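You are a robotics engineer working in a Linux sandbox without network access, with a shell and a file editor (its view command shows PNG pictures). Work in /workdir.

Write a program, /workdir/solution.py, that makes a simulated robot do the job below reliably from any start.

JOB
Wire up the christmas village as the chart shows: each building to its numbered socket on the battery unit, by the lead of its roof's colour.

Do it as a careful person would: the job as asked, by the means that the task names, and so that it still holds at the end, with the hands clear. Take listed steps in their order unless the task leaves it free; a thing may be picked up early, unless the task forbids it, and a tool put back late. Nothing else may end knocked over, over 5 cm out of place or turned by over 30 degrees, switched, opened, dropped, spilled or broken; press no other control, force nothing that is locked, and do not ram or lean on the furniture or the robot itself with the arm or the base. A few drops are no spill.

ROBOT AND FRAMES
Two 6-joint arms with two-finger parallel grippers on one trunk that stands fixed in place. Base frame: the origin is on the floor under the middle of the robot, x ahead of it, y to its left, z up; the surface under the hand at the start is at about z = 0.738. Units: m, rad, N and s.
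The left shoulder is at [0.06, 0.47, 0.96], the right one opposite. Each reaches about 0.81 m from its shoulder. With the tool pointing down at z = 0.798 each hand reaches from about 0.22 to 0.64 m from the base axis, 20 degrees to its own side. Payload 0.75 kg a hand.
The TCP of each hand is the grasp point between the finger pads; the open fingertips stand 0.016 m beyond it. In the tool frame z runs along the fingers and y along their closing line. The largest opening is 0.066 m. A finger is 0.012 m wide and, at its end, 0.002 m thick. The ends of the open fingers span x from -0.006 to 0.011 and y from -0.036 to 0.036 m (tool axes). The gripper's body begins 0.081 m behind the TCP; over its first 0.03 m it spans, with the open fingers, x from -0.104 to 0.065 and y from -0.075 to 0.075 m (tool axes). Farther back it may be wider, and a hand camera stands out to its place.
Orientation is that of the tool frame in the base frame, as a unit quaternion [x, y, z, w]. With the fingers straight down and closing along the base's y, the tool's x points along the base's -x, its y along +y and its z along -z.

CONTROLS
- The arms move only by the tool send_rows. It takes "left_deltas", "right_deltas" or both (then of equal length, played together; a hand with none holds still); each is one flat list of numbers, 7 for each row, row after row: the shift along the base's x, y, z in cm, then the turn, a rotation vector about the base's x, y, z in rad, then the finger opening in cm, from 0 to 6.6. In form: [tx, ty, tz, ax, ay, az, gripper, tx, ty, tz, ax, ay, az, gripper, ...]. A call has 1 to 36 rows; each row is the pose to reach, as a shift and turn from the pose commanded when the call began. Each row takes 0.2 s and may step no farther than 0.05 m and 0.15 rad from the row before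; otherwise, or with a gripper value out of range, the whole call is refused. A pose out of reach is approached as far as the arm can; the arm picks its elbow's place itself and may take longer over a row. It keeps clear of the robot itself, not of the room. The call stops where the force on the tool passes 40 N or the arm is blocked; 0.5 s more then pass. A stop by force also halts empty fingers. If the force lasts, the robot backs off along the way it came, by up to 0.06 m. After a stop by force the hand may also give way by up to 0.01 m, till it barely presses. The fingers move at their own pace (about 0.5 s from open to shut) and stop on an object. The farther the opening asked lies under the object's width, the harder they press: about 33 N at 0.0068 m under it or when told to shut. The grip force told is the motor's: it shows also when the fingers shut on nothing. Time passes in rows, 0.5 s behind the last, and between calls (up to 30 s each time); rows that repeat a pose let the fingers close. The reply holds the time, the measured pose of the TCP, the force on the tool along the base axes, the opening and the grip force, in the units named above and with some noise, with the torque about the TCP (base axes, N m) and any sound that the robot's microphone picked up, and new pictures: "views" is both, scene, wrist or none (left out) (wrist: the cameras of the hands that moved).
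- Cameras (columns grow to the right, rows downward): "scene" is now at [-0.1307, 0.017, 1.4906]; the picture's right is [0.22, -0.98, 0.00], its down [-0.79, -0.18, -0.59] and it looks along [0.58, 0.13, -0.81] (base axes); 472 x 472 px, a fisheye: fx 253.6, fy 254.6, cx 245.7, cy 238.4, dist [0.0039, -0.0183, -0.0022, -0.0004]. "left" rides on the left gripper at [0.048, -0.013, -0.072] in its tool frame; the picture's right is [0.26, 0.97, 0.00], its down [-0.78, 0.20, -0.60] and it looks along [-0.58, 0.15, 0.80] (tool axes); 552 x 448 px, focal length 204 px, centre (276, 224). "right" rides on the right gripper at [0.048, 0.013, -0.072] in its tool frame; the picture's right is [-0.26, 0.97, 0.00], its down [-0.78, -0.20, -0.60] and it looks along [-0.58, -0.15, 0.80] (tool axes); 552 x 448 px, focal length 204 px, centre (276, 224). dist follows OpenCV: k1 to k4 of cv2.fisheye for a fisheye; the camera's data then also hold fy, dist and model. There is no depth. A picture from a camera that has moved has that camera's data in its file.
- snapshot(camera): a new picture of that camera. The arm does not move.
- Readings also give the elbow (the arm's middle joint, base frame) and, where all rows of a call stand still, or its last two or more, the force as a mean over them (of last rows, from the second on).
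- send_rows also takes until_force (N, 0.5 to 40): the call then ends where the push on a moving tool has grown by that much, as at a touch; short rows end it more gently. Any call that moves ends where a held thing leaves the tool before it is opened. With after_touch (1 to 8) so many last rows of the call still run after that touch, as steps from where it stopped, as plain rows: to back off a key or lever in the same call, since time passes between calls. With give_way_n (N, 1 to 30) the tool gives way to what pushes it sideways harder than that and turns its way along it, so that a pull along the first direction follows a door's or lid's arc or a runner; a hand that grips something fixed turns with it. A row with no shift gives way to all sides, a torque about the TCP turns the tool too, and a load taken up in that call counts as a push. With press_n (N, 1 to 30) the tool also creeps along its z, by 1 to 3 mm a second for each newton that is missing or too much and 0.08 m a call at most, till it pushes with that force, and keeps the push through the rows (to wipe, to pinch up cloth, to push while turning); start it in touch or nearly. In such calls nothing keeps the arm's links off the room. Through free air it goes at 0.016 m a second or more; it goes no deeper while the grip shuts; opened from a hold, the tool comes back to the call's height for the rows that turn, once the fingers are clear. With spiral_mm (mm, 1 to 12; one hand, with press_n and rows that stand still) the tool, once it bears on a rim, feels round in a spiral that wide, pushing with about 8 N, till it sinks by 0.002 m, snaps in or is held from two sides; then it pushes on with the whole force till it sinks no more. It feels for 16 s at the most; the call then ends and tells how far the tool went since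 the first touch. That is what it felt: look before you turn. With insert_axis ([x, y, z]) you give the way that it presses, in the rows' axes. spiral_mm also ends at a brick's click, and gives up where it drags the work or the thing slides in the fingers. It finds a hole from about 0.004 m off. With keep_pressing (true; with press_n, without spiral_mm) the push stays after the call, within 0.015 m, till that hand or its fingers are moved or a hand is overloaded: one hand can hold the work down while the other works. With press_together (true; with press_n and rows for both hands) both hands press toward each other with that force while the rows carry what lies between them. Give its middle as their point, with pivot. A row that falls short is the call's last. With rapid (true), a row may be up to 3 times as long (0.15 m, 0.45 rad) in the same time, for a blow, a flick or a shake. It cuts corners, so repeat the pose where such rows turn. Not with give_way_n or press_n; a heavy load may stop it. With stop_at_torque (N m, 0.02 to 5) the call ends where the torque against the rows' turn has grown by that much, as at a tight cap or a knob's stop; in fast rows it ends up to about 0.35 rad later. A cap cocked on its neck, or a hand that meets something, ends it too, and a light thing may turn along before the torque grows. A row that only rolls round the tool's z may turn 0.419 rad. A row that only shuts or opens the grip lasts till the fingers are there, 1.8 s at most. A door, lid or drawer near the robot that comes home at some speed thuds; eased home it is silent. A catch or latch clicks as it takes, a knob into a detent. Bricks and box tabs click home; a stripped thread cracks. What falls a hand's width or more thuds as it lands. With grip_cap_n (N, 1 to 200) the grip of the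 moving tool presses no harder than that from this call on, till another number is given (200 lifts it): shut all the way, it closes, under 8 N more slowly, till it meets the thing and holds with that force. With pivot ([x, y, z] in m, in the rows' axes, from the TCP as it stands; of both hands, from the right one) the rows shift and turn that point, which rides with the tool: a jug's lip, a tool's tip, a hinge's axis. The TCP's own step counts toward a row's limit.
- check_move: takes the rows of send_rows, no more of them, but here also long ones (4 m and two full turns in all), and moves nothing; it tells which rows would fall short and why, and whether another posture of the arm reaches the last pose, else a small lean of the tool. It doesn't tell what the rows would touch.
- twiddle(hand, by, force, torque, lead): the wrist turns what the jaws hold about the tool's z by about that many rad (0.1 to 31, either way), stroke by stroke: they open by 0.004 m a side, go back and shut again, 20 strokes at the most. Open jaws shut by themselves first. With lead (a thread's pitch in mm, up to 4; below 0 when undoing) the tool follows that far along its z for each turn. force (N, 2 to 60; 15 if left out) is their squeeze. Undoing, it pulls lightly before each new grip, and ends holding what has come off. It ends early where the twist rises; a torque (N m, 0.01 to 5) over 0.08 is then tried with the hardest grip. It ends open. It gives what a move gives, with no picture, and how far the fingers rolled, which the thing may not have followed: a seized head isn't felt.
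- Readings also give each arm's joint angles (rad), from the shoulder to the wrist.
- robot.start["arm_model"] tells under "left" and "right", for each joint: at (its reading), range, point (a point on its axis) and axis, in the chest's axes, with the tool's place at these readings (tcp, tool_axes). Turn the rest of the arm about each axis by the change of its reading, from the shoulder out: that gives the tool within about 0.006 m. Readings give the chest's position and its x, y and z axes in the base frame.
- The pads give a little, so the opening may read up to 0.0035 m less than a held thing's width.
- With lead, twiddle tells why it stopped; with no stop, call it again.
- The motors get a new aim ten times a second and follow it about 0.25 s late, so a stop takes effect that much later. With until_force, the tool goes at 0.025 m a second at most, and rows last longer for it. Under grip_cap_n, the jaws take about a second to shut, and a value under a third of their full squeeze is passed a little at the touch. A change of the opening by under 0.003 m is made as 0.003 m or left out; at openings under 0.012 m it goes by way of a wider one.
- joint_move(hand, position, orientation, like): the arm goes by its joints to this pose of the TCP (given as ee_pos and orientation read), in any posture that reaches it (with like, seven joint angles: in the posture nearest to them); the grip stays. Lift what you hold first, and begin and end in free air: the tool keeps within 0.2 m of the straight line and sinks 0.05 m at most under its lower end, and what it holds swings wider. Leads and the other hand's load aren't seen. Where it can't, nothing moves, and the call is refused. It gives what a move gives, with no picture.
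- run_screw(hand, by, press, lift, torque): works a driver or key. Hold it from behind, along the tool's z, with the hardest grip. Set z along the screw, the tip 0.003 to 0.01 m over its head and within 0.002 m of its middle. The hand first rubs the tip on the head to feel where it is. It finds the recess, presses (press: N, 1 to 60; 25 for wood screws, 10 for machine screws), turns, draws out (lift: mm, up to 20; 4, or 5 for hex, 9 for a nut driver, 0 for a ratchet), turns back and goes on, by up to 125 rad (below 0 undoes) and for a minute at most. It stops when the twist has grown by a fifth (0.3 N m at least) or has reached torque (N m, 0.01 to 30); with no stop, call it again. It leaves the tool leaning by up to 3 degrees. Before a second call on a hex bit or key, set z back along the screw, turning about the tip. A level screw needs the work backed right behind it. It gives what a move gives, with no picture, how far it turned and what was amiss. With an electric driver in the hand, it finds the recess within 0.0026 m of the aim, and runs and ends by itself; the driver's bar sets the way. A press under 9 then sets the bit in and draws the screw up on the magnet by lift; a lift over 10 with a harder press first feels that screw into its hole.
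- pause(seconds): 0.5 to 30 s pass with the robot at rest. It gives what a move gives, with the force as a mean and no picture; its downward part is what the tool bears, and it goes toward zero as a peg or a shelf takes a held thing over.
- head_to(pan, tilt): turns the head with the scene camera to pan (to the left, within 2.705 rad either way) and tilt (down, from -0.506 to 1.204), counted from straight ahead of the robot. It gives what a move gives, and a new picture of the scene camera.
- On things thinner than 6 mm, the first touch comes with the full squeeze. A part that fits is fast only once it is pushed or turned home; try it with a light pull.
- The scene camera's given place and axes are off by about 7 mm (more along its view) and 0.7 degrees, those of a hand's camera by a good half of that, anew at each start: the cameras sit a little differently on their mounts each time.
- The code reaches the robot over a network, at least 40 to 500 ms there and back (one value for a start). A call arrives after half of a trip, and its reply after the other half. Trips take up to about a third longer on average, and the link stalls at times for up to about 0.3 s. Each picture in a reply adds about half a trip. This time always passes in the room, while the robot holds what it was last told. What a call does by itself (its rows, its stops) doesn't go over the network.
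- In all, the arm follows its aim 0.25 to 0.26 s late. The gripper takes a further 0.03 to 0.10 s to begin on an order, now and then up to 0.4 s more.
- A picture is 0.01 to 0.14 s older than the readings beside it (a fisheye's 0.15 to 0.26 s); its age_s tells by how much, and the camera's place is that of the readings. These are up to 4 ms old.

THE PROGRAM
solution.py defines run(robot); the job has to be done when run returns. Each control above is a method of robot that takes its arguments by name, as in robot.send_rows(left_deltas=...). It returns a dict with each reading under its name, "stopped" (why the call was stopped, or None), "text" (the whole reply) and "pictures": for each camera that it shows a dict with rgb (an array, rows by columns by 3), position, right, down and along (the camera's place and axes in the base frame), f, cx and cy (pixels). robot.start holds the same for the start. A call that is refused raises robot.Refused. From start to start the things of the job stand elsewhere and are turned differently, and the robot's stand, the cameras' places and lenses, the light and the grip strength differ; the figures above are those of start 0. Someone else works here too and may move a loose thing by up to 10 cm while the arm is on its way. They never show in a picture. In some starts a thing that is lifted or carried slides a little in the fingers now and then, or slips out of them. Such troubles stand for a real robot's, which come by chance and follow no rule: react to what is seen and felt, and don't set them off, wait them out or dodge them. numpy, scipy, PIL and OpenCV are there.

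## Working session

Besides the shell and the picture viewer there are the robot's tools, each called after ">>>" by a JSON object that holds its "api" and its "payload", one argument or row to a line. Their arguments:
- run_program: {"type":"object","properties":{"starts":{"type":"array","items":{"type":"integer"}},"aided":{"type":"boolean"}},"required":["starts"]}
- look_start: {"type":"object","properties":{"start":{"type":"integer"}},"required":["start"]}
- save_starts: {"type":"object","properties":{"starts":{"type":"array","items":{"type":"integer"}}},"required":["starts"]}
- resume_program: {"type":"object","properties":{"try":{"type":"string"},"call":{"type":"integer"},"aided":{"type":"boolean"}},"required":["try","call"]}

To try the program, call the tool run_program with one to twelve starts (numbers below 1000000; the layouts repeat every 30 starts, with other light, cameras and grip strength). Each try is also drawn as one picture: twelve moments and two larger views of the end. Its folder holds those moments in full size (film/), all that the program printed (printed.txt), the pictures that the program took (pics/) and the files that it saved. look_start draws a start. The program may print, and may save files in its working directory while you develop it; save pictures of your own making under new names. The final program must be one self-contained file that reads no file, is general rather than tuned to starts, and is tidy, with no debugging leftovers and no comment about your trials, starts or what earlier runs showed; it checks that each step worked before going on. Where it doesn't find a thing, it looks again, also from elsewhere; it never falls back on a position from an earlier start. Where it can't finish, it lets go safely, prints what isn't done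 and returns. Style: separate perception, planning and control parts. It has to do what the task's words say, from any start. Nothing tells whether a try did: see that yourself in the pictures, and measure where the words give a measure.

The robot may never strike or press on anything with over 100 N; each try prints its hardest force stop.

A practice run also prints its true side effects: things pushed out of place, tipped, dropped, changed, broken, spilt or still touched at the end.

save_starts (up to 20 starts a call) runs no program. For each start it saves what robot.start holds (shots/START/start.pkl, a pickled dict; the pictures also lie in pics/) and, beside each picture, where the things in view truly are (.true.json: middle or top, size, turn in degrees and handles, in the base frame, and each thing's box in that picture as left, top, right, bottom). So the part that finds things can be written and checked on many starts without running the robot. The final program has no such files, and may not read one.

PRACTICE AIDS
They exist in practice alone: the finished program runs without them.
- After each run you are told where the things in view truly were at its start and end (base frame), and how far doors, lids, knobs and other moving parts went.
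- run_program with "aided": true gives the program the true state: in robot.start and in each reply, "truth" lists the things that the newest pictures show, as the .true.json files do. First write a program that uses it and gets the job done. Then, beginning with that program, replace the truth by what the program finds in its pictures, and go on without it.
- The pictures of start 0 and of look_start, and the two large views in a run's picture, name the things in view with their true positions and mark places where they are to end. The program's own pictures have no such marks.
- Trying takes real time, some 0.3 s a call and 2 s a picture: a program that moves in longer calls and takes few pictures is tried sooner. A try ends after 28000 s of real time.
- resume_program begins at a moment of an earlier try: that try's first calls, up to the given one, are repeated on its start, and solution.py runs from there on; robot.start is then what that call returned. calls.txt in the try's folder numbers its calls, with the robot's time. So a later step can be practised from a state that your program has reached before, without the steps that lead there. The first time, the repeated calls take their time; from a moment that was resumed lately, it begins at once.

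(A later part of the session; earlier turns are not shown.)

```bash
cd /workdir && cat src/40_planning.py src/42_grasps.py
```

```text
# ----------------------------------------------------------------------------
# Planning: postures, routes and places to look from
# ----------------------------------------------------------------------------

JOINT_MARGIN = 0.1
MOST_STRETCH = 0.596
LEAST_BEND = 0.25                           # rows can't follow a wrist that is nearly straight
FOREARM_RADIUS = 0.045
GAZE = unit([0.0, -0.62, 1.0])              # in the camera's frame, into the part free of fingers


class Planner:
    """Chooses one arm's motions among the known obstacles. Postures are true joint angles."""

    def __init__(self, arm, village):
        self.arm, self.village, self.kinematics = arm, village, arm.kinematics
        shoulder = Pose(self.kinematics.shoulder)
        self.body = [Block(shoulder, (-1, 0.123), (-2, 2), shoulder.p[2] - 0.128),      # the plate under the arms
                     Block(shoulder, (-0.1, 0.1), (-0.11, 0.11), shoulder.p[2] + 0.04)]

    def allowed(self, q, margin=JOINT_MARGIN):
        return q is not None and self.kinematics.margin(q - self.arm.calibration.offsets) > margin

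    def postures(self, pose, any_bend=False):
        return [q for q in self.kinematics.postures(pose) if self.allowed(q) and (any_bend or q[4] > LEAST_BEND)
                and self.kinematics.stretch(pose) < MOST_STRETCH]

    def clearance(self, q, opening, blocks):
        """The least distance of the hand and the forearm from the obstacles."""
        tool, _, places = self.kinematics.chain(q)
        hand, forearm = tool.to_world(hand_points(opening)), np.linspace(places[2], places[3], 10)
        points = np.vstack([hand, forearm])
        radii = np.r_[np.zeros(len(hand)), np.full(len(forearm), FOREARM_RADIUS)]
        lowest = (points[:, 2] - radii).min()
        read = self.kinematics.forward(q - self.arm.calibration.offsets).to_world(hand_points(opening))
        return min([(block.distance(points) - radii).min() for block in blocks if block.top > lowest - 0.05]
                   + [2 * block.distance(read).min() for block in self.body] + [0.05])

    def legs(self, start, goal, stray, depth=4):
        """Postures between which even joint motion keeps the TCP near the straight line."""
        forward = self.kinematics.forward
        middle = (forward(start).p + forward(goal).p) / 2
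        off = forward((start + goal) / 2).p - middle
        if depth == 0 or (np.linalg.norm(off) < stray and off[2] > -0.03):
            return [goal]
        halfway = self.kinematics.placed(middle, (start + goal)[3:] / 2)
        return self.legs(start, halfway, stray, depth - 1) + self.legs(halfway, goal, stray, depth - 1)

    def route(self, goal, held):
        """A clear way from the present posture; with a plug in the hand it keeps near the straight line."""
        start, blocks, opening = self.arm.posture, self.village.blocks(), self.arm.opening
        stray, room = (0.03, 0.04) if held else (0.1, 0.03)
        ends = [(self.kinematics.forward(q).p, q[3:]) for q in (start, goal)]
        wanted = min(room, *(self.clearance(q, opening, blocks) - 0.003 for q in (start, goal)))
        heights = max(place[2] for place, _ in ends) + np.array([-1, 0, 0.04, 0.08, 0.13, 0.2])
        best = (-np.inf, None)
        for height, share in product(heights, (1, 0.3)):
            stops = [start, *(self.kinematics.placed(np.r_[place[:2], height], wrist)
                              for place, wrist in ends if height > place[2] + 0.01), goal]
            path = [q for a, b in zip(stops, stops[1:]) for q in self.legs(a, b, stray * share)]
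            swept = np.vstack([np.linspace(a, b, 2 + int(effort(a, b) / 0.12)) for a, b in zip([start] + path, path)])
            clearance = min(self.clearance(q, opening, blocks) for q in swept[1:])
            if not all(self.allowed(q, 0.02) for q in path):
                continue
            if clearance >= wanted:
                return path
            best = max(best, (clearance, path), key=lambda option: option[0])
        return best[1] if best[0] > min(0, wanted) else None

    def rest_posture(self):
        """Fingers down, close before the shoulder: clear of the table, the other arm and the head's view."""
        place = self.kinematics.shoulder + [0.24, 0.03 * SIDE[self.arm.hand], 0.09]
        return self.kinematics.postures(Pose(place, frame_from(-UP, -heading(0))))[0]

    def viewpoints(self, points, directions, distances, any_bend=False):
        """Postures from which the open hand's camera sees all the points."""
        target, blocks, mount = np.mean(points, 0), self.village.blocks(), self.arm.mount
        free, aimed = self.arm.free_pixels(WIDE_OPEN), frame_from(GAZE, np.array([1.0, 0, 0])).T
        found = []
        for direction, distance, spin in product(directions, distances, np.radians(np.arange(0, 360, 30))):
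            axes = frame_from(direction, heading(0.1)) @ turn(UP * spin) @ aimed
            camera = Pose(target - direction * distance, axes)
            tool = camera * mount.inverse()
            pixels = self.arm.lens.pixels(camera.to_local(points)).astype(int)
            if tool.R[2, 2] > -0.15 or (pixels < 8).any() or (pixels >= self.arm.lens.size - 8).any():
                continue
            if free[pixels[:, 1], pixels[:, 0]].all() and self.in_front(tool):
                found += [q for q in self.postures(tool, any_bend) if self.clearance(q, WIDE_OPEN, blocks) > 0.02]
        return found

    def in_front(self, tool):
        """Whether the hand and wrist keep well away from the robot's own trunk and shoulder."""
        ends = np.array([tool.p, tool.p - tool.R[:, 2] * WRIST_TO_TCP]) - self.kinematics.shoulder
        return ends[:, 0].min() > 0.08 and np.linalg.norm(ends[:, :2], axis=1).min() > 0.2


def looking_down(azimuths, dips):
    """Directions of view for all pairs of these angles, given in degrees."""
    return [heading(a) * np.cos(d) - UP * np.sin(d) for a, d in product(np.radians(azimuths), np.radians(dips))]


def effort(a, b):
    """About how long it takes from one posture to another."""
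    return float(np.linalg.norm((a - b) * [2, 2, 2, 1, 1, 1]))


def varied(postures, start, count):
    """Some postures that differ as much as can be, in an order that makes a short tour."""
    weighted = np.array(postures) * [3, 3, 3, 1, 1.5, 0.7]
    chosen = [int(np.argmin([effort(q, start) for q in postures]))]
    while len(chosen) < min(count, len(postures)):
        chosen.append(int(np.linalg.norm(weighted[:, None] - weighted[chosen], axis=-1).min(1).argmax()))
    tour = [start] + [postures[i] for i in chosen]
    for _, (i, j) in product(range(4), combinations(range(1, len(tour) + 1), 2)):
        other = tour[:i] + tour[i:j][::-1] + tour[j:]
        if sum(map(effort, other, other[1:])) < sum(map(effort, tour, tour[1:])):
            tour = other
    return tour[1:]
# ----------------------------------------------------------------------------
# Planning: how to take a plug and how to put it in
# ----------------------------------------------------------------------------
# The fingers take a lying plug from behind, at a slant. Tipped by a right angle, the hand then
# holds it pin down, with the camera looking at pin and socket.

FINGERTIP = np.array([FINGER[0, 1], 0, FINGER[0, 0]])       # the edge that touches the table
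DIPS = np.radians([48, 53, 57])
SKEWS = np.radians([0, 13, -13, 26, -26])
LEANS = np.radians([0, 18, -18])
RELEASE_OPENING = 0.024
TETHER = 0.36                               # how far from its seated end a lead's other plug may be laid


@dataclass
class Grasp:
    """The fingers' slant below the level, and their turn against the plug, which shutting undoes."""
    dip: float
    skew: float = 0.0
    sense: int = 1                          # -1 if they come from the pin's side
    lean: float = 0.0                       # to one side, about the plug's axis

    @property
    def opening(self):
        return 0.026 + 0.01 * abs(self.skew) - 0.014 * abs(self.lean)

    def held(self, colour):
        axis = np.array([np.sin(self.dip), 0, np.cos(self.dip)])
        return Plug(colour, FINGERTIP + PLUG_RADIUS * np.cross([0, 1, 0], axis) + 0.0005 * axis, self.sense * axis)

    def pose(self, plug, back=0.0, up=0.0):
        along = self.sense * heading(yaw_of(plug.axis) + self.skew)
        axes = turn(self.lean * along) @ frame_from(along * np.cos(self.dip) - UP * np.sin(self.dip), UP)
        up += abs(self.lean) * self.opening / 2
        return Pose(plug.middle - axes @ self.held(plug.colour).middle - back * along + up * UP, axes)

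    def way(self, plug):
        return [self.pose(plug, 0.03, 0.055), self.pose(plug, 0, 0.018), self.pose(plug)]


PLUGGING_GRASPS = [Grasp(dip, skew) for dip, skew in product(DIPS, SKEWS)]
MOVING_GRASPS = [Grasp(*kind) for kind in product(np.radians([48, 66, 84]), SKEWS, (1, -1), LEANS)]


@dataclass
class Insertion:
    """The direction in which the fingers lean while they put a plug in."""
    azimuth: float

    def pose(self, held, hole, back=0.0, up=0.0):
        """With the pin's tip so far before and over the hole."""
        along = heading(self.azimuth)
        axes = frame_from(-UP, along) @ frame_from(held.axis, UP).T
        return Pose(hole - back * along + up * UP - axes @ held.tip, axes)

    def way(self, held, hole):
        return [self.pose(held, hole, 0.04, 0.06), self.pose(held, hole, 0, 0.045),
                self.pose(held, hole, 0, BODY_HALF - PLUG_HALF)]


@dataclass
class Option:
    """A grasp or an insertion, the posture in which it begins, and how poor a choice it is."""
    move: object
    posture: np.ndarray
    cost: float


class PlugPlanner(Planner):
    def __init__(self, arm, village):
        super().__init__(arm, village)
        self.tried, self.failed = [], []    # postures in which moves of this attempt, and of failed ones, began

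    def rated(self, move, way, opening, blocks, cost):
        """The options for going along these poses in free space."""
        stretch = max(self.kinematics.stretch(pose) for pose in way)
        if stretch > MOST_STRETCH or not all(map(self.in_front, way)):
            return []
        options = []
        for first in self.postures(way[0]):
            path = [self.kinematics.nearest(pose, first) for pose in way]
            bend = min(q[4] for q in path)
            if bend < LEAST_BEND or not all(map(self.allowed, path)):
                continue
            clearance = min(self.clearance(q, opening, blocks) for q in path)
            if clearance > 0.001:
                shortfalls = np.array([0.01 - clearance, 0.45 - bend, stretch - 0.565, stretch - 0.585])
                risk = np.maximum(shortfalls, 0) @ [500, 8, 40, 150] + 2 * sum(effort(first, q) < 0.2 for q in self.failed)
                options.append(Option(move, first, cost + risk))
        return options

    def obstacles(self, place, give):
        """The obstacles, with the top at this place lowered, as the fingertips are meant to come near it."""
        under = max((flat for flat in self.village.flats() if flat.covers(place)), key=lambda flat: flat.top)
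        return [replace(block, top=block.top - give) if block.top == under.top and block.covers(place) else block
                for block in self.village.blocks()]

    def grasps(self, plug, grasps):
        blocks = self.obstacles(plug.middle, 0.01) + [
            other.block() for other in self.village.loose
            if other.score and np.linalg.norm(other.middle - plug.middle) > 0.01]
        return [option for grasp in grasps for option in self.rated(
            grasp, grasp.way(plug), grasp.opening, blocks, 5 * abs(grasp.skew) + 12 * abs(grasp.lean))]

    def insertions(self, held, socket):
        blocks = self.obstacles(socket.p, 0.004)
        insertions = [Insertion(socket.yaw + aside) for aside in np.radians(np.arange(-90, 91, 6))]
        return [option for insertion in insertions for option in self.rated(
            insertion, insertion.way(held, socket.p), RELEASE_OPENING, blocks, (insertion.azimuth - socket.yaw)**2)]

    def grasps_for(self, plug, socket):
        """The grasps after which this arm can put the plug into the socket, at the cost of both."""
        grasps = self.grasps(plug, PLUGGING_GRASPS)
        after = {dip: self.insertions(Grasp(dip).held(plug.colour), socket) for dip in {g.move.dip for g in grasps}}
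        return [replace(grasp, cost=grasp.cost + 8 * (grasp.move.dip - DIPS[0])
                        + min(cost_from(grasp.posture, option) for option in after[grasp.move.dip]))
                for grasp in grasps if after[grasp.move.dip]]

    def difficulty(self, end):
        """The cost of this arm's best insertion at an end; infinite if it has none."""
        return min((option.cost for dip in DIPS[::2]
                    for option in self.insertions(Grasp(dip).held(end.colour), self.village.socket(end))), default=np.inf)

    def laying(self, colour, grasp, taker):
        """A free place on the table for the held plug, where the other planner's arm (or this) can take it."""
        village, here = self.village, self.arm.pose.p
        anchors = [village.socket(end).p for end in village.seated if end.colour == colour]
        others = village.blocks()[1:] + [plug.block() for plug in village.loose if plug.score]
        places = [np.array([village.unit.p[0] + x, village.unit.p[1] + y, village.table + PLUG_RADIUS])
                  for x, y in product(np.arange(-0.12, 0.07, 0.02), np.arange(-0.3, 0.31, 0.03))]
        places = [place for place in places if all(block.distance(place) > 0.04 for block in others)
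                  and all(np.linalg.norm(place - anchor) < TETHER for anchor in anchors)]
        found = []
        for place in sorted(places, key=lambda place: np.linalg.norm(place - here)):
            for yaw in np.radians(np.arange(0, 360, 20)):
                plug = Plug(colour, place, heading(yaw), 1.0)
                taking = [option.cost for option in taker.grasps(plug, PLUGGING_GRASPS[:1])]
                found += [(cost_from(self.arm.posture, option) + min(taking) + 10 * np.linalg.norm(place - here), plug, option)
                          for option in (self.grasps(plug, [grasp]) if taking else [])]
            if len(found) > 40:
                break
        return min(found, key=lambda entry: entry[0])[1:] if found else None


def cost_from(posture, option):
    return option.cost + 0.6 * effort(posture, option.posture)


def cheapest(options, posture):
    return min(options, key=lambda option: cost_from(posture, option), default=None)


def working_order(village):
    """Lead by lead from the farthest on, so that no cord is drawn across plugs that still lie there."""
    def distance(colour):
        return max((plug.middle[0] for plug in village.loose if plug.colour == colour and plug.score > SURE_PLUG_SCORE), default=0)

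    colours = sorted(village.buildings, key=distance, reverse=True)
    return [End(colour, at_unit) for colour, at_unit in product(colours, (False, True))]


def next_end(pending, village, arms):
    """The first of these ends whose plug won't stand in the way to a building that still needs its own."""
    def difficulty(end, seated):
        return min(PlugPlanner(arm, replace(village, seated=seated)).difficulty(end) for arm in arms)

    def in_the_way(end):
        return end.at_unit and any(difficulty(other, village.seated | {end}) > max(3, difficulty(other, village.seated) + 1)
                                   for other in pending if not other.at_unit)

    return next(end for end in pending if not in_the_way(end))
```

```bash
cd /workdir && cat src/50_control.py src/55_handling.py
```

```text
# ----------------------------------------------------------------------------
# Control: one arm
# ----------------------------------------------------------------------------

class Setback(Exception):
    """A step did not work out; the job may try it another way."""


# By how much a joint's aim has to lead it: against the weight (per metre of lever), and against friction.
SAG = np.array([0, 0.041, 0.032, 0.075, 0.065, 0])
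FRICTION = np.array([0.0045, -0.001, 0.007, 0.002, 0.001, 0.005])
LOAD_FRICTION = np.array([0, 0.028, 0, 0.02, 0.01, 0])
COMPLIANCE = np.array([0.009, 0.0042, 0.0044, 0.013, 0.02, 0.09])       # and against a torque, per N m
CIRCLING = (0.6, 1, 1, 1, 1, 1, 1, 0.8, 0.6, 0.3)
ROW_SHIFT, ROW_TURN, ROWS_PER_CALL = 0.048, 0.145, 36


class Arm:
    """Moves one arm through true postures, and keeps track of what its motors aim at."""

    def __init__(self, robot, hand):
        self.robot, self.hand = robot, hand
        self.kinematics = Kinematics(hand, robot.start["arm_model"][hand], robot.start["chest position"])
        self.calibration = Calibration(self.kinematics)
        self.snapped = False
        self.note(robot.start)
        picture = robot.start["pictures"][hand]
        self.lens, self.nominal_mount = Lens(picture), self.read.inverse() * camera_pose(picture)
        self.opening = WIDE_OPEN
        self.aim, self.aim_known = self.read, True

    def note(self, reply):
        self.reply = reply
        self.snapped |= "snap" in str(reply.get("heard"))
        self.angles = np.array(self.reading("joint angles"))[JOINTS]
        self.read = Pose(self.reading("ee_pos"), Rotation.from_quat(self.reading("orientation")).as_matrix())

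    def reading(self, name):
        return self.reply[f"{self.hand}_{name}"]

    @property
    def posture(self):
        return self.angles + self.calibration.offsets

    @property
    def pose(self):
        return self.calibration.true(self.angles, self.read)

    @property
    def mount(self):
        return self.nominal_mount * self.calibration.mount

    def free_pixels(self, opening):
        return self.lens.free_of_fingers(self.mount, opening)

    def look(self):
        picture = self.robot.snapshot(camera=self.hand)["pictures"][self.hand]
        return View(picture, self.calibration, self.angles, self.free_pixels(self.reading("grip_width")))

    def lag(self, angles):
        """The lead that holds each joint, and how much more it takes to move it."""
        tool = self.kinematics.forward(angles)
        levers = self.kinematics.jacobian(angles, tool.p - 0.1 * tool.R[:, 2])[2]
        return SAG * levers, FRICTION + LOAD_FRICTION * abs(levers)

    def strain(self, force):
        """The lead of each joint that makes the fingertips push with this force."""
        return COMPLIANCE * (force @ self.kinematics.jacobian(self.angles, self.read.to_world(FINGERTIP)))

    def send(self, aims):
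        """Play aims for the motors, split into rows and calls of allowed length."""
        rows = []
        for a, b in zip([self.aim] + aims, aims):
            steps = 1 + int(max(np.linalg.norm(b.p - a.p) / ROW_SHIFT,
                                np.linalg.norm(rotvec_of(b.R @ a.R.T)) / ROW_TURN))
            rows += [a.toward(b, (i + 1) / steps) for i in range(steps)]
        for first in range(0, len(rows), ROWS_PER_CALL):
            part = rows[first:first + ROWS_PER_CALL]
            deltas = [[*100 * (row.p - self.aim.p), *rotvec_of(row.R @ self.aim.R.T), 100 * self.opening] for row in part]
            self.note(self.robot.send_rows(**{f"{self.hand}_deltas": np.round(deltas, 6).ravel().tolist()}))
            self.aim = part[-1]
            self.check_arrival()

    def check_arrival(self):
        trouble = self.reply["stopped"] or next((key for key in self.reply if "out of reach" in key), None)
        if trouble:
            NOTE("TROUBLE", trouble, self.reading("contact_force"))
            self.aim, self.aim_known = self.kinematics.forward(self.angles + self.lag(self.angles)[0]), False
            raise Setback(f"the {self.hand} arm did not arrive: {trouble}")

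    def leading(self, angles, direction):
        sag, friction = self.lag(angles)
        return angles + sag + 0.8 * friction * np.sign(direction)

    def swing(self, angles):
        """Let the robot find its own way by the joints: only so can the wrist bend to its other side."""
        aim = self.kinematics.forward(angles)
        try:
            self.note(self.robot.joint_move(hand=self.hand, position=aim.p.tolist(),
                                            orientation=Rotation.from_matrix(aim.R).as_quat().tolist(),
                                            like=np.insert(angles, 2, 0).tolist()))
        except self.robot.Refused as refusal:
            raise Setback(f"the {self.hand} arm can't go there: {refusal}") from None
        self.aim, self.aim_known = aim, True
        self.check_arrival()

    def travel(self, path):
        """Go with even joint motion from one posture to the next."""
        stops = [self.angles] + [posture - self.calibration.offsets for posture in path]
        aims = []
        for a, b in zip(stops, stops[1:]):
            if min(abs(a[4]), b[4] * np.sign(a[4])) < LEAST_BEND / 2:
                self.send(aims)
                self.swing(self.leading(b, b - a))
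                aims = []
            else:
                aims += [self.kinematics.forward(self.leading(angles, b - a))
                         for angles in np.linspace(a, b, 2 + int(effort(a, b) / 0.16))[1:]]
        self.send(aims)
        if not self.aim_known:
            self.swing(self.leading(stops[-1], stops[-1] - self.angles))
        self.note(self.robot.pause(seconds=0.5))

    def glide(self, goal, pace=0.012):
        """Go straight to a pose near by, at so many metres a row."""
        start, nearest = self.pose, self.kinematics.nearest
        swing = np.linalg.norm(rotvec_of(goal.R @ start.R.T))
        count = 1 + int(max(np.linalg.norm(goal.p - start.p) / pace, swing / 0.07))
        path = [nearest(start.toward(goal, k / count), self.posture) for k in range(count + 1)]
        if any(q is None for q in path):
            raise Setback(f"it is out of the {self.hand} arm's reach")
        aimed, (sag, friction) = nearest(self.aim, self.angles), self.lag(self.angles)
        lead = np.zeros(6) if aimed is None else np.clip(aimed - self.angles - sag, -1.3 * friction, 1.3 * friction)
        moving, aims = np.ptp(path, axis=0) > 0.0006, []
        for before, q in zip(path, path[1:]):
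            angles = self.angles + q - path[0]
            (sag, friction), direction = self.lag(angles), np.sign(q - before)
            lead = np.where(moving, direction * np.maximum(friction, direction * lead), lead)
            aims.append(self.kinematics.forward(angles + sag + lead))
        self.send(aims + aims[-1:] * 2)
        NOTE("  glide", np.round((goal.p - start.p) * 1e3, 1), np.round((self.pose.p - goal.p) * 1e3, 1), self.reading("mean force"), self.reply.get("heard") or "")

    def bear(self, push, circle=0.0, side=0.0):
        """Bear down with so many newtons from where the hand is; a circling aim makes friction let go."""
        (sag, friction), strain, forward = self.lag(self.angles), self.strain(-push * UP), self.kinematics.forward
        angles = self.angles + sag + strain + friction * np.sign(np.round(strain / 0.004))
        ways = [share * heading(step * np.pi / 3) for step, share in enumerate(CIRCLING)] if circle or side else []
        self.send([forward(angles + self.strain(side * way)).shifted(circle * way) for way in ways] + [forward(angles)] * 3)

    def touch_down(self, goal, within):
        """Lower the hand to about a pose, in small steps, till it rests lightly on something."""
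        self.glide(goal.shifted(within * UP), 0.005)
        for _ in range(3 + int(2 * within / 0.003)):
            height = self.pose.p[2]
            self.glide(Pose(np.r_[goal.p[:2], height - 0.003], goal.R), 0.002)
            if self.reading("mean force")[2] > 4.5 or height - self.pose.p[2] < 0.001:
                height = self.pose.p[2]
                give = self.kinematics.jacobian(self.angles, self.read.p)[2] @ self.strain(UP)
                self.bear(0.0055 / give)
                if height - self.pose.p[2] < 0.0023:
                    return
        raise Setback(f"the {self.hand} hand felt nothing under it")

    def grip(self, opening):
        self.opening = opening
        self.send([self.aim] * 3)

    def holds_plug(self):
        return self.opening == 0 and abs(self.reading("grip_width") - 0.0108) < 0.002
# ----------------------------------------------------------------------------
# Control: one hand at work
# ----------------------------------------------------------------------------

class Hand:
    """Looks at things with one arm, takes plugs, lays them down and plugs them in."""

    def __init__(self, arm, village):
        self.arm, self.village = arm, village
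        self.planner = PlugPlanner(arm, village)
        self.grasp = self.held = None
        self.parked = False

    def go(self, posture):
        path = self.planner.route(posture, self.held)
        if path is None:
            raise Setback(f"there is no clear way for the {self.arm.hand} arm")
        self.parked = False
        self.arm.travel(path)
        NOTE(" go", self.arm.hand, len(path), np.round(np.degrees(posture)))

    def begin(self, option):
        self.planner.tried.append(option.posture)
        self.go(option.posture)

    def park(self):
        if not self.parked:
            self.go(self.planner.rest_posture())
            self.parked = True

    def look_at(self, points, directions, distances):
        """A view of all these points, or None."""
        postures = self.planner.viewpoints(points, directions, distances)
        if not postures:
            return None
        self.go(min(postures, key=lambda q: effort(q, self.arm.posture)))
        if self.arm.opening != WIDE_OPEN:
            self.arm.grip(WIDE_OPEN)
        return self.arm.look()

    def pick(self, plug, option):
        arm, grasp = self.arm, option.move
        NOTE("PICK", arm.hand, plug, np.degrees([grasp.dip, grasp.skew, grasp.lean]), option.cost)
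        arm.grip(grasp.opening)
        self.begin(option)
        for near in (False, True):
            view = arm.look()
            found = refind_plug(view, plug)
            KEEP("pick", view, plug=plug, found=found)
            if found is None or angle_between(found.axis, plug.axis) > 0.4:
                raise Setback(f"the {plug.colour} plug is not where it was seen")
            NOTE("  refound", np.round((found.middle - plug.middle) * 1e3, 1), round(np.degrees(angle_between(found.axis, plug.axis)), 1), round(found.score, 2))
            plug = found
            if not near:
                arm.glide(grasp.pose(plug, 0, 0.018))
        arm.touch_down(grasp.pose(plug), 0.005)
        arm.grip(0)
        NOTE("  shut", arm.reading("grip_width"), arm.reading("finger_force"), np.round((arm.pose.p - grasp.pose(plug).p) * 1e3, 1))
        if not arm.holds_plug():
            KEEP("miss", arm.look(), plug=plug)
            raise Setback(f"the fingers did not get the {plug.colour} plug alone")
        self.grasp = Grasp(np.arctan2(-arm.pose.R[2, 2], arm.pose.R[2, 0]), 0, grasp.sense)
        self.held = self.grasp.held(plug.colour)
        arm.glide(grasp.way(plug)[0])
        self.check_grip([arm.look()])

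    def check_grip(self, views):
        if not self.arm.holds_plug():
            KEEP("lost", views[-1])
            raise Setback(f"the {self.held.colour} plug slipped")
        self.held = held_plug(views, self.arm.mount, self.held)
        NOTE("  held", np.round(self.held.middle * 1e3, 1), round(np.degrees(np.arctan2(self.held.axis[0], self.held.axis[2])), 1), round(self.held.score, 2))
        KEEP("held", views[-1], held=self.held, pose=self.arm.pose)

    def lay(self, taker):
        """Put the held plug down where that hand can take it."""
        arm = self.arm
        laying = self.planner.laying(self.held.colour, self.grasp, taker.planner)
        if laying is None:
            raise Setback("there is no room to lay the plug down")
        plug, option = laying
        NOTE("LAY", arm.hand, plug)
        self.begin(option)
        arm.glide(option.move.pose(plug, 0, 0.018))
        arm.touch_down(option.move.pose(plug), 0.005)
        self.village.loose.append(plug)
        self.let_go()

    def let_go(self):
        arm = self.arm
        arm.bear(0)
        arm.grip(RELEASE_OPENING)
        self.held = None
        arm.glide(arm.pose.shifted(0.025 * UP - 0.05 * arm.pose.R[:, 2]))

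    def plug_in(self, end):
        arm, socket = self.arm, self.village.socket(end)
        option = cheapest(self.planner.insertions(self.held, socket), arm.posture)
        if option is None:
            raise Setback(f"the {arm.hand} hand can't bring the plug to its socket")
        insertion = option.move
        NOTE("INSERT", end, socket.p, round(np.degrees(insertion.azimuth)), option.cost)
        self.begin(option)
        hole = self.close_in(insertion, socket.p)
        arm.snapped = False
        for ahead in (-0.0005, -0.0028, 0.002):
            if self.enter(insertion, hole + ahead * heading(insertion.azimuth)):
                break
            arm.bear(0)
            arm.glide(arm.pose.shifted(0.008 * UP), 0.004)
            self.check_grip([arm.look()])
        else:
            raise Setback("the pin did not find the socket")
        self.push_home(hole, insertion)
        self.village.seated.add(end)
        self.let_go()
        KEEP("seated", arm.look(), hole=hole, end=end)

    def close_in(self, insertion, hole):
        """Bring the pin near the hole, looking at both on the way; gives the hole's place."""
        arm, views, rays, level = self.arm, [], [], hole[2]
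        for up in (0.045, 0.012, None):
            views.append(arm.look())
            self.check_grip(views[-1:])
            seen = sight_hole(views[-1], hole, 0.007 if rays else 0.014)
            KEEP("hole", views[-1], hole=hole, seen=seen)
            if seen is not None:
                rays.append((views[-1].camera.p, seen))
                NOTE("  hole", np.round((seen - hole) * 1e3, 1), np.round(crossing(rays, level) * 1e3, 1))
                hole = crossing(rays, level)
            elif not rays and len(views) > 1:
                raise Setback("the socket is not to be seen")
            if up:
                arm.glide(insertion.pose(self.held, hole, 0, up))
        return hole

    def tip_from(self, hole):
        return self.arm.pose.to_world(self.held.tip) - hole

    def enter(self, insertion, hole):
        """Set the pin on the hole and work it in; tells whether it has gone in."""
        arm, trace = self.arm, []
        off = lambda: np.round(self.tip_from(hole) @ turn(UP * insertion.azimuth) * 1e3, 1).tolist() + [arm.reading("mean force")[2]]
        for up in (0.007, 0.0045, 0.003, 0.003, 0.003):
            arm.glide(insertion.pose(self.held, hole, 0, up), 0.002)
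            if up <= 0.003 and np.hypot(*self.tip_from(hole)[:2]) < 0.0007:
                break
        trace.append(off())
        for up in (0, -0.002, -0.004):
            arm.glide(insertion.pose(self.held, hole, 0, up), 0.0015)
            trace.append(off())
            if self.tip_from(hole)[2] - up > 0.0012:
                break
        touched = self.tip_from(hole)[2]
        variant = int(_RNG.integers(3))
        for push in (4, 6.5, 9, 9):
            arm.bear(push, *[(0.002, 0), (0, 3), (0.0013, 2)][variant])
            trace.append(off())
            if self.tip_from(hole)[2] < max(-0.0032, touched - 0.003):
                break
        entered = self.tip_from(hole)[2] < max(-0.0022, touched - 0.002)
        NOTE("TRIAL", _json(variant=variant, ok=bool(entered), tilt=_tilt(self), trace=trace))
        KEEP("entered", arm.look(), hole=hole, held=self.held, pose=arm.pose)
        return entered

    def push_home(self, hole, insertion):
        arm = self.arm
        for push in (8, 11, 14, 17, 20, 23, 26, 29, 29):
            if not arm.snapped:
                arm.bear(push, 0.0015 * (push > 18))
                NOTE("  press", push, np.round(self.tip_from(hole) @ turn(UP * insertion.azimuth) * 1e3, 1), arm.reading("mean force"), _tilt(self))
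                last = push
        arm.bear(1)
        NOTE("  HOME", arm.snapped, locals().get("last", 0), np.round(self.tip_from(hole) @ turn(UP * insertion.azimuth) * 1e3, 1), _tilt(self))
        KEEP("home", arm.look(), hole=hole, held=self.held, pose=arm.pose)
        if not arm.snapped:
            raise Setback("the plug did not snap home")
```

```bash
cd /workdir && cat src/58_survey.py src/60_job.py dev/tail.py dev/build.sh
```

```text
# ----------------------------------------------------------------------------
# Control: looking round
# ----------------------------------------------------------------------------

def spread_about(middle, half_x, half_y, half_z=0.0):
    return middle + np.array(list(product((-1, 0, 1), repeat=3))) * [half_x, half_y, half_z]


class Survey:
    """Takes the cameras to the things and keeps the picture of the village up to date."""

    def __init__(self, robot, hands, village):
        self.robot, self.hands, self.village = robot, hands, village
        self.sightings, self.buildings_seen = [], []

    def use(self, hand):
        """Only one arm is over the table at a time."""
        for other in self.hands.values():
            if other is not hand:
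                other.park()
        return hand

    def look_at(self, points, directions, distances, hand=None):
        """A view of the points by this hand, else by the nearer one if it can; None if there is none."""
        nearer_first = sorted(self.hands.values(), key=lambda hand: -SIDE[hand.arm.hand] * points[:, 1].mean()
                              - (0 if hand.parked else 0.1))
        for hand in [hand] if hand else nearer_first:
            try:
                view = self.use(hand).look_at(points, directions, distances)
            except Setback as setback:
                NOTE("look failed", setback)
                continue
            if view:
                return view
        return None

    def first_look(self):
        village = self.village
        self.find_unit()
        for name in ("right", "left"):
            hand = self.use(self.hands[name])
            self.calibrate(hand)
            for aside in (0.36, 0.2, 0.02):
                self.look_for_buildings(village.unit.p + [0.15, SIDE[name] * aside, 0], hand)
        for ahead, aside in product((0.2, 0.1, 0.28), (0.44, 0.28, 0.1, -0.1, -0.28, -0.44)):
            if len({seen.colour for seen in self.buildings_seen}) < len(COLOURS):
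                self.look_for_buildings(village.unit.p + [ahead, aside, 0])
        marks = self.fit()
        for colour in {seen.colour for seen in self.buildings_seen}:
            yaw = np.median([seen.frame.yaw for seen in self.buildings_seen if seen.colour == colour])
            village.buildings[colour] = Pose.level(marks[colour], yaw)
        if not village.buildings:
            raise Setback("no building was found")
        self.read_chart()
        for aside in (0.19, -0.19):
            self.look_for_plugs(village.unit.p + [-0.05, aside, 0])
        NOTE("survey", village.table, village.unit.p, {c: f.p for c, f in village.buildings.items()}, village.chart)

    def find_unit(self):
        self.use(None)
        for pan, tilt in ((0.0, 0.9), (0.4, 0.8), (-0.4, 0.8)):
            self.robot.head_to(pan=pan, tilt=tilt)
            view = View(self.robot.snapshot(camera="scene")["pictures"]["scene"])
            KEEP("scene", view)
            self.village.unit = find_unit_roughly(view, self.village.table)
            if self.village.unit:
                return
        raise Setback("the battery unit was not found")

    def calibrate(self, hand):
        """Look at the unit's markings from many sides, to learn the errors of an arm and its camera."""
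        corners = self.village.unit.to_world(list(product((-0.05, 0.02), np.linspace(-0.125, 0.125, 6), [0])))
        sightings = []
        for distances in ((0.17, 0.22, 0.28), (0.25, 0.32)):
            postures = hand.planner.viewpoints(corners, looking_down(range(0, 360, 30), (42, 58, 75)), distances, True)
            for posture in varied(postures, hand.arm.posture, 11):
                try:
                    hand.go(posture)
                except Setback as setback:
                    NOTE("cal failed", setback)
                    continue
                view = hand.arm.look()
                KEEP("cal", view)
                sightings += filter(None, [sight_unit(view, self.village.unit)])
            if len(sightings) >= 7:
                break
        if len(sightings) < 4:
            raise Setback(f"the {hand.arm.hand} camera can't make out the battery unit")
        self.sightings += sightings
        self.fit()

    def fit(self):
        self.village.table, marks, misfits = adjust(self.sightings, self.village.table)
        NOTE("fit", len(misfits), np.percentile(misfits, [50, 90, 100]))
        self.village.unit = unit_from_marks(marks)
        return marks

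    def look_for_buildings(self, place, hand=None):
        place = np.r_[place[:2], self.village.table + BASE_HEIGHT]
        view = self.look_at(spread_about(place + [0.01, 0, 0.03], 0.07, 0.15, 0.03),
                            looking_down((-30, -15, 0, 15, 30), (50, 60)), (0.28, 0.33), hand)
        if view is None:
            return
        KEEP("houses", view)
        found = [seen for seen in find_buildings(view, place, 0.15, 0.3)
                 if np.linalg.norm(seen.frame.p - view.camera.p) < 0.45]
        if found:
            self.buildings_seen += found
            self.sightings.append(Sighting(view, [seen.colour for seen in found], BASE_HEIGHT,
                                           np.array([seen.frame.p for seen in found])))
            view.calibration.white = np.median([seen.white for seen in self.buildings_seen
                                                if seen.view.calibration is view.calibration], 0)

    def read_chart(self):
        village = self.village
        middle = np.mean([frame.p for frame in village.buildings.values()], 0) + [0.24, 0, 0.13]
        for aside, up in product((0, 0.15, -0.15), (0, 0.06)):
            view = self.look_at(spread_about(middle + [0, aside, up], 0.02, 0.2, 0.12),
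                                looking_down((-20, 0, 20), (30, 38)), (0.42, 0.48))
            KEEP("chart", view)
            village.chart = view and read_chart(view, middle + [0, aside, 0])
            if village.chart:
                return
        raise Setback("the chart could not be read")

    def look_for_plugs(self, place):
        """Look down on a place; plugs that should show there and don't are marked as gone."""
        village = self.village
        view = self.look_at(spread_about(np.r_[place[:2], village.table], 0.05, 0.05),
                            looking_down(range(0, 360, 60), (75,)) + [-UP], (0.21, 0.26))
        if view is None:
            return []
        found = find_plugs(view, village)
        KEEP("leads", view, found=found)
        NOTE(" plugs at", place[:2], [(plug.colour, round(plug.score, 2)) for plug in found])
        for plug in village.loose:
            if in_plain_sight(view, plug.middle):
                plug.score = 0.0
        village.loose = found + [plug for plug in village.loose if not any(
            other.colour == plug.colour and (not plug.score or np.linalg.norm(other.middle - plug.middle) < 0.025)
            for other in found)]
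        return found

    def find_lead(self, colour):
        """The loose plugs of a colour: looked for where they last were, then all over the table."""
        village = self.village
        known = sorted((plug for plug in village.loose if plug.colour == colour), key=lambda plug: -plug.score)
        side = np.sign(village.buildings[colour].p[1] - village.unit.p[1])
        likely = known[0].middle if known else village.unit.p + [-0.06, 0.18 * side, 0]
        grid = [village.unit.p + [x, y, 0] for x, y in product((-0.13, 0.03, 0.13), np.arange(-0.45, 0.46, 0.15))]
        for place in [plug.middle for plug in known[:2]] + sorted(grid, key=lambda place: np.linalg.norm(place - likely)):
            plugs = [plug for plug in self.look_for_plugs(place) if plug.colour == colour and plug.score > SURE_PLUG_SCORE]
            if plugs:
                return plugs
        doubtful = [plug for plug in village.loose if plug.colour == colour and plug.score]
        if not doubtful:
            raise Setback(f"no loose {colour} plug was found")
        return doubtful
# ----------------------------------------------------------------------------
# The job
# ----------------------------------------------------------------------------

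MOST_FAILURES = 5                           # for each end


class Job:
    def __init__(self, robot):
        self.village = Village()
        self.arms = {name: Arm(robot, name) for name in SIDE}
        self.hands = {name: Hand(arm, self.village) for name, arm in self.arms.items()}
        self.survey = Survey(robot, self.hands, self.village)

    def run(self):
        self.survey.first_look()
        self.wire_up()
        self.survey.use(None)
        KEEP("scene", View(self.survey.robot.snapshot(camera="scene")["pictures"]["scene"]))
        print("seated", len(self.village.seated))

    def wire_up(self):
        """Make all connections; one that has failed twice waits for the others."""
        order, failures = working_order(self.village), Counter()
        while pending := [end for end in order if end not in self.village.seated and failures[end] < MOST_FAILURES]:
            end = next_end(sorted(pending, key=lambda end: failures[end] // 2), self.village, self.arms.values())
            try:
                self.connect(end)
            except Setback as setback:
                NOTE("SETBACK", end, setback)
                failures[end] += 1
                for hand in self.hands.values():
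                    hand.planner.failed += hand.planner.tried[-1:]
                    self.recover(hand)
            for hand in self.hands.values():
                hand.planner.tried.clear()
            KEEP("scene", View(self.survey.robot.snapshot(camera="scene")["pictures"]["scene"]))

    def recover(self, hand):
        try:
            if hand.held and hand.arm.holds_plug():
                hand.arm.bear(0)
                hand.arm.glide(hand.arm.pose.shifted(0.04 * UP), 0.006)
                return hand.lay(hand)
        except Setback as setback:
            NOTE("RECOVERY FAILED", setback)
        try:
            if not hand.parked:
                hand.let_go()
        except Setback as setback:
            NOTE("RECOVERY FAILED", setback)

    def connect(self, end):
        socket = self.village.socket(end)
        for _ in range(3):
            plugs = self.survey.find_lead(end.colour)
            hand = self.take(plugs, lambda planner, plug: planner.grasps_for(plug, socket))
            if hand:
                return hand.plug_in(end)
            takers = [hand for hand in self.hands.values() if hand.planner.difficulty(end) < np.inf]
            hand = takers and self.take(plugs, lambda planner, plug: planner.grasps(plug, MOVING_GRASPS))
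            if not hand:
                break
            hand.lay(hand if hand in takers else takers[0])
        raise Setback("the plug or its socket is out of reach")

    def take(self, plugs, grasps):
        """Pick up the handiest of these plugs; gives the hand that has it, or None if none can."""
        choices = [(option.cost - 3 * plug.score, hand, plug, option) for hand in self.hands.values()
                   for plug in plugs for option in grasps(hand.planner, plug)]
        if not choices:
            return None
        _, hand, plug, option = min(choices, key=lambda choice: choice[0])
        plug.score = 0.0
        self.survey.use(hand).pick(plug, option)
        return hand


def run(robot):
    Job(robot).run()


# ---- development wrapper ----
import pickle, time, traceback
np.set_printoptions(linewidth=200, suppress=True, precision=4)
cv2.setNumThreads(1)
_LOG, _KEPT, _OUT = [], [], open("notes.txt", "w")
_JOB = []


def NOTE(*a):
    r = _LOG[-1][2]
    print(f"[{len(_LOG) - 1} {r.get('time_s')}]", *a, file=_OUT, flush=True)


def KEEP(kind, view=None, **more):
    job = _JOB[0]
    hand = [h for h, a in job.arms.items() if view is not None and a.calibration is view.calibration]
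    _KEPT.append(dict(kind=kind, call=len(_LOG) - 1, hand=hand[0] if hand else "scene",
                      cal={h: a.calibration.values.copy() for h, a in job.arms.items()}, village=_plain(job.village), **_plain(more)))


def _plain(x):
    if isinstance(x, dict):
    if isinstance(x, set):
    if isinstance(x, (list, tuple)):
        return type(x)(_plain(v) for v in x)
    if type(x).__name__ in ("View", "Arm", "Patch"):
        return None
    if hasattr(x, "__dict__") and not isinstance(x, np.ndarray):
        return {"__class__": type(x).__name__, **_plain(vars(x))}
    return x


class _Spy:
    def __init__(self, robot):
        self._robot, self.start, self.Refused = robot, robot.start, robot.Refused
        _LOG.append(("start", {}, robot.start))

    def __getattr__(self, name):
        def call(**k):
            r = getattr(self._robot, name)(**k)
            _LOG.append((name, k, r))
            if _JOB:
                r["_aim"] = {h: (a.aim.p, a.aim.R) for h, a in _JOB[0].arms.items()}
            return r
        return call


_run, _init = run, Job.__init__


def _spy_init(self, robot):
    _init(self, robot)
    _JOB.append(self)


Job.__init__ = _spy_init


def run(robot):
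    t0, c0 = time.time(), time.process_time()
    try:
        _run(_Spy(robot))
    except Exception:
        NOTE("CRASH", traceback.format_exc())
        print("CRASH", traceback.format_exc()[-120:])
    finally:
        NOTE("real", round(time.time() - t0), "cpu", round(time.process_time() - c0))
        pickle.dump((_LOG, _KEPT), open("log.pkl", "wb"))


import json
_RNG = np.random.default_rng()


def _json(**k):
    return json.dumps(k)


def _tilt(hand):
    r = hand.arm.reply
    return [t["tilt"] for t in r.get("truth") or [] if hand.held and t["name"] == hand.held.colour + " plug" and np.linalg.norm(t["centre"] - hand.arm.pose.p) < .04]
#!/bin/bash
# build.sh [final]
cd /workdir
python3 - "$@" <<'P'
import glob,sys,re
s="\n\n".join(open(f).read() for f in sorted(glob.glob('src/*.py')))
if 'final' in sys.argv:
    s="".join(l for l in s.splitlines(True) if not re.match(r'\s*(NOTE|KEEP)\(',l))
else: s+=open('dev/tail.py').read()
compile(s,'solution.py','exec');open('solution.py','w').write(s);print(len(s.splitlines()),'lines')
P
```

```bash
cd /workdir && cat dev/S.py dev/ed.py dev/mkset.py dev/plan.py dev/note.py dev/kv.py dev/sum.py dev/moved.py; ls dev dev/set; ls; df -h /workdir | tail -1
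```

```text
"""load src/*.py as one namespace"""
import glob,pickle,json,time,sys,os
for _f in sorted(glob.glob('/workdir/src/*.py')): exec(compile(open(_f).read(),_f,'exec'))
np.set_printoptions(linewidth=200,suppress=True,precision=2)
def show(ims,cols,name='a'):
    ims=[np.clip(i if i.ndim==3 else np.dstack([i]*3),0,255).astype(np.uint8) for i in ims]
    H=max(i.shape[0] for i in ims)+2;W=max(i.shape[1] for i in ims)+2;M=np.zeros((-(-len(ims)//cols)*H,cols*W,3),np.uint8)
    for k,i in enumerate(ims): M[k//cols*H:k//cols*H+i.shape[0],k%cols*W:k%cols*W+i.shape[1]]=i
    cv2.imwrite(f'/workdir/dev/v/{name}.png',M[...,::-1])
def label(im,t,c=(0,255,255)):
    im=np.ascontiguousarray(np.clip(im,0,255).astype(np.uint8));cv2.putText(im,str(t),(3,13),0,.45,c,1,cv2.LINE_AA);return im
def revive(x):
    if isinstance(x,dict):
        d={k:revive(v) for k,v in x.items() if k!='__class__'}
        if '__class__' in x:
            o=object.__new__(globals()[x['__class__']]);o.__dict__.update(d);return o
        return d
    if isinstance(x,(list,tuple)): return type(x)(revive(v) for v in x)
    return x
class Run:
    def __init__(s,name):
        if not os.path.isdir(name): name=sorted(glob.glob(f'/workdir/runs/{name}'))[-1]
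        s.name=name;s.log,s.kept=pickle.load(open(name+'/log.pkl','rb'));s.kept=[revive(k) for k in s.kept];s0=s.log[0][2]
        s.kin={h:Kinematics(h,s0['arm_model'][h],s0['chest position']) for h in SIDE}
        s.mount={h:s.rpose(s0,h).inverse()*camera_pose(s0['pictures'][h]) for h in SIDE}
    def rpose(s,r,h): return Pose(r[h+'_ee_pos'],Rotation.from_quat(r[h+'_orientation']).as_matrix())
    def reply(s,i):
        while 'left_ee_pos' not in s.log[i][2]: i-=1
        return s.log[i][2]
    def cal(s,h,k=None):
        c=Calibration(s.kin[h]);c.values=(k or s.kept[-1])['cal'][h].copy();return c
    def view(s,k,cal=None):
        h=k['hand'];i=k['call']
        while h not in (s.log[i][2].get('pictures') or {}): i-=1
        p=s.log[i][2]['pictures'][h]
        if h=='scene': return View(p)
        r=s.reply(i);c=cal[h] if cal else s.cal(h,k)
        return View(p,c,np.array(r[h+'_joint angles'])[JOINTS],Lens(p).free_of_fingers(s.mount[h]*c.mount,r[h+'_grip_width']))
    def of(s,*kinds): return [k for k in s.kept if k['kind'] in kinds]
    def truth(s,i0=0,i1=None):
        T={}
        for n,k,r in s.log[i0:i1]:
            for t in r.get('truth') or []:
                if 'plug' in t['name']:
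                    L=T.setdefault(t['name'],[]);L[:]=[u for u in L if np.linalg.norm(np.subtract(u['centre'],t['centre']))>.008][-1:]+[t]
                else: T[t['name']]=t
        return T
def db(*kinds):
    L=pickle.load(open('/workdir/dev/lay.pkl','rb'))
    for e in pickle.load(open('/workdir/dev/db.pkl','rb')):
        if e['kind'] in kinds: yield dict(e,view=View(e['pic'],free=e['free']),lay=L[e['s']])
if os.path.exists('/workdir/dev/v/a.png'): os.remove('/workdir/dev/v/a.png')

def plot(series,size=(300,260),title='',xr=None,yr=None,line=True):
    W,H=size;im=np.full((H,W,3),255,np.uint8);cols=[(200,0,0),(0,140,0),(0,0,220),(200,120,0),(150,0,150),(0,150,150),(90,90,90)]
    X=np.concatenate([np.asarray(s[0],float) for s in series]);Y=np.concatenate([np.asarray(s[1],float) for s in series])
    xr=xr or (X.min(),X.max()+1e-9);yr=yr or (Y.min(),Y.max()+1e-9)
    px=lambda x,y:(int(30+(x-xr[0])/(xr[1]-xr[0])*(W-40)),int(H-20-(y-yr[0])/(yr[1]-yr[0])*(H-40)))
    cv2.line(im,px(xr[0],0),px(xr[1],0),(200,200,200));cv2.line(im,px(0,yr[0]),px(0,yr[1]),(200,200,200))
    for k,(x,y) in enumerate(series):
        P=[px(a,b) for a,b in zip(x,y)]
        for p in P: cv2.circle(im,p,2,cols[k%7],-1)
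        if line: cv2.polylines(im,[np.array(P)],False,cols[k%7],1,cv2.LINE_AA)
    for t,p in ((title,(60,12)),(f'{yr[1]:.3g}',(0,24)),(f'{yr[0]:.3g}',(0,H-24)),(f'{xr[0]:.3g}',(25,H-5)),(f'{xr[1]:.3g}',(W-40,H-5))): cv2.putText(im,t,p,0,.4,(0,0,0),1,cv2.LINE_AA)
    return im
def views(kinds,pat='*'):
    for f in sorted(glob.glob(f'/workdir/dev/set/{pat}.pkl')):
        for e in pickle.load(open(f,'rb')):
            if e['kind'] in kinds:
                c=Calibration(e['kin']);c.values=e['cal'][e['hand']];c.white=e['white']
                e['view']=View(e['pic'],c,e['angles'],Lens(e['pic']).free_of_fingers(e['mount']*c.mount,e['grip']));e['id']=f"{e['run'][1:3]}/{e['run'][9:]} {e['call']}";yield e
def sub(f,old,new,n=1):
    f='/workdir/'+(f if '.' in f else 'src/'+f+'.py');s=open(f).read();assert s.count(old)>=1,(f,old);assert n!=1 or s.count(old)==1,('many',f,old);open(f,'w').write(s.replace(old,new))
def between(f,a,b,new):
    f='/workdir/'+(f if '.' in f else 'src/'+f+'.py');s=open(f).read();i=s.index(a);j=s.index(b,i+1) if b else len(s);open(f,'w').write(s[:i]+new+s[j:])
"""mkset.py NNN...: views with the current truth, one file per try in dev/set/"""
from S import *
os.makedirs('set',exist_ok=True)
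for n in sys.argv[1:]:
  for d in sorted(glob.glob(f'/workdir/runs/{n}_*')):
    R=Run(d);out=[];before=[]
    for k in R.of('leads','pick','hole','seated','entered','home','held','near','houses'):
        i=k['call'];h=k['hand']
        while h not in (R.log[i][2].get('pictures') or {}): i-=1
        r=R.reply(i);ang=np.array(r[h+'_joint angles'])[JOINTS]
        if k['kind']=='leads':
            if sum(np.abs(ang-b).max()<.03 for b in before)>=1: continue
            before.append(ang)
        out.append(dict(k,pic=R.log[i][2]['pictures'][h],angles=ang,grip=r[h+'_grip_width'],truth=R.log[i][2].get('truth') or [],mount=R.mount[h],kin=R.kin[h],run=d.split('/')[-1],read=R.rpose(r,h)))
    W={}
    for h in SIDE:
        w=[s.white for k in R.of('houses') if k['hand']==h for v in [R.view(k,{h:R.cal(h)})] for s in find_buildings(v,np.r_[R.kept[-1]['village'].unit.p[0]+.15,v.camera.p[1],R.kept[-1]['village'].table+BASE_HEIGHT],.15,.3) if np.linalg.norm(s.frame.p-v.camera.p)<.45];W[h]=np.median(w,0)
    for o in out: o['white']=W[o['hand']]
    pickle.dump(out,open('set/'+d.split('/')[-1]+'.pkl','wb'));print(d[-11:],len(out),end='; ')
from S import *
L=pickle.load(open('/workdir/dev/lay.pkl','rb'))
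class Rb: start=pickle.load(open('/workdir/shots/0/start.pkl','rb'))
CH=['blue','green','red','purple','yellow','orange']
def setup(s):
    d=L[s];v=Village(d['table'],Pose.level(*d['unit']),{c:Pose.level(*h) for c,h in d['holes'].items()},CH)
    v.loose=[Plug(c,p,heading(y),1.) for c,l in d['plugs'].items() for p,y in l]
    return v,{h:PlugPlanner(Arm(Rb,h),v) for h in SIDE}
def icost(v,P,e):
    if e.colour not in v.buildings: return -1
    return min([o.cost for p in P.values() for o in p.insertions(Grasp(DIPS[0]).held(e.colour),v.socket(e))],default=99)
"""nt.py RUN from to [pattern]: notes without glides"""
import sys,re
for l in open(f'/workdir/runs/{sys.argv[1]}/notes.txt'):
    m=re.match(r'\[(\d+) \S+\]',l)
    if m and int(sys.argv[2])<=int(m[1])<=int(sys.argv[3]) and re.search(sys.argv[4] if len(sys.argv)>4 else 'PICK|LAY|INSERT|SETBACK|plugs at|shut|HOME|TROUBLE|MOVED|TUG|FOREIGN',l):
        l=re.sub(r"Plug\(colour=|array\(|middle=|axis=|score=|\)|'| lead at the|np.float\d+\(",'',l[m.end():].strip());l=re.sub(r'(\.\d{3})\d+',r'\1',l);print(m[1],re.sub(r' +',' ',l)[:260])
"""kv.py RUN call [call...] [RUN call...] [-z]: pictures (upright for insertion views); -z crops the middle"""
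from S import *
ims=[];z='-z' in sys.argv
for a in sys.argv[1:]:
    if a=='-z': continue
    if '_' in a: log=pickle.load(open(f'/workdir/runs/{a}/log.pkl','rb'))[0];name=a.split('start')[1];continue
    c=int(a)
    while not log[c][2].get('pictures'): c-=1
    n,p=list(log[c][2]['pictures'].items())[0];im=p['rgb']
    if n=='scene': im=cv2.resize(im[120:330,105:365],(552,448),interpolation=cv2.INTER_CUBIC)
    else:
        if z: im=im[30:300,110:442]
        if p['down'][2]>.5: im=im[::-1,::-1]
    ims.append(label(im,f'{name} {c}'))
show(ims,4 if z else 2 if len(ims) in (2,4) else 3)
"""sum.py NNN [-t]: setbacks and insertion figures of a run"""
import glob,json,sys,re
import numpy as np
T=[]
for f in sorted(glob.glob(f'/workdir/runs/{sys.argv[1]}_*/notes.txt')):
    print('==',f.split('/')[3]);homes=[]
    for l in open(f):
        if re.search('SETBACK|TROUBLE|FAILED|CRASH|failed|LAY|MOVED|UNDONE',l): print('  ',re.sub(r' lead at the| the ',' ',l.strip())[:130 if 'LAY' not in l else 24])
        if 'TRIAL' in l: T.append(json.loads(l.split('TRIAL')[1]))
        if 'HOME' in l: w=l.split('HOME')[1].split();homes.append(w[1] if w[0]=='True' else f'NO@{l.split()[0][1:]}')
        if ' real ' in l: print('  ',l.strip(),'home:',' '.join(homes))
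for v in sorted({t['variant'] for t in T}):
    S=[t for t in T if t['variant']==v]
    print('variant',v,len(S),'ok',sum(t['ok'] for t in S),'steps',[len(t['trace'])-2 for t in S][:30],'tilt',[max(t['tilt'],default=-1) for t in S][:30])
"""moved.py NNN: when the unit or a building moved (aided runs)"""
from S import *
for d in sorted(glob.glob(f'/workdir/runs/{sys.argv[1]}_*')):
    log=pickle.load(open(d+'/log.pkl','rb'))[0];first={};last={};out=[]
    for i,(n,k,r) in enumerate(log):
        for t in r.get('truth') or []:
            if 'plug' in t['name'] or 'lead' in t['name'] or 'centre' not in t: continue
            c=np.r_[np.array(t['centre'][:2])*1e3,t.get('yaw') or 0];first.setdefault(t['name'],c);last.setdefault(t['name'],(c,i))
            if np.abs(c-last[t['name']][0]).max()>5: out.append(f"{t['name'][-7:]}@{last[t['name']][1]}-{i}{np.round(c-first[t['name']]).astype(int).tolist()}");last[t['name']]=(c,i)
            else: last[t['name']]=(last[t['name']][0],i)
    print(d[-7:],' '.join(out))
dev:
S.py
T.png
__pycache__
aims.py
base.py
body.py
build.sh
cal4.pkl
calib.pkl
calib.py
calstudy.py
cam.py
crop.py
db.pkl
e.py
e1.py
e2.py
ed.py
fit.py
kv.py
l017_0.pkl
l017_1.pkl
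l017_2.pkl
l017_3.pkl
l019_0.pkl
l019_1.pkl
lab.py
lay.pkl
mkdb.py
mklay.py
mkset.py
mont.py
mont2.py
moved.py
mv.py
note.py
pic.py
plan.py
plugfit.py
pluglab.py
plugset.py
plugshow.py
plugtest.py
push.py
set
src_022
sum.py
t.py
t2.py
tail.py
tr.py
trials.py
v
x1.py
x2.py
x3.py
x4.py

dev/set:
022_start30.pkl
022_start31.pkl
022_start33.pkl
022_start35.pkl
024_start36.pkl
024_start37.pkl
024_start38.pkl
024_start39.pkl
024_start40.pkl
024_start41.pkl
024_start42.pkl
024_start43.pkl
024_start44.pkl
024_start45.pkl
dev
pics
runs
shots
solution.py
src
start0
/dev/vda        252G   11G   71G  14% /
```

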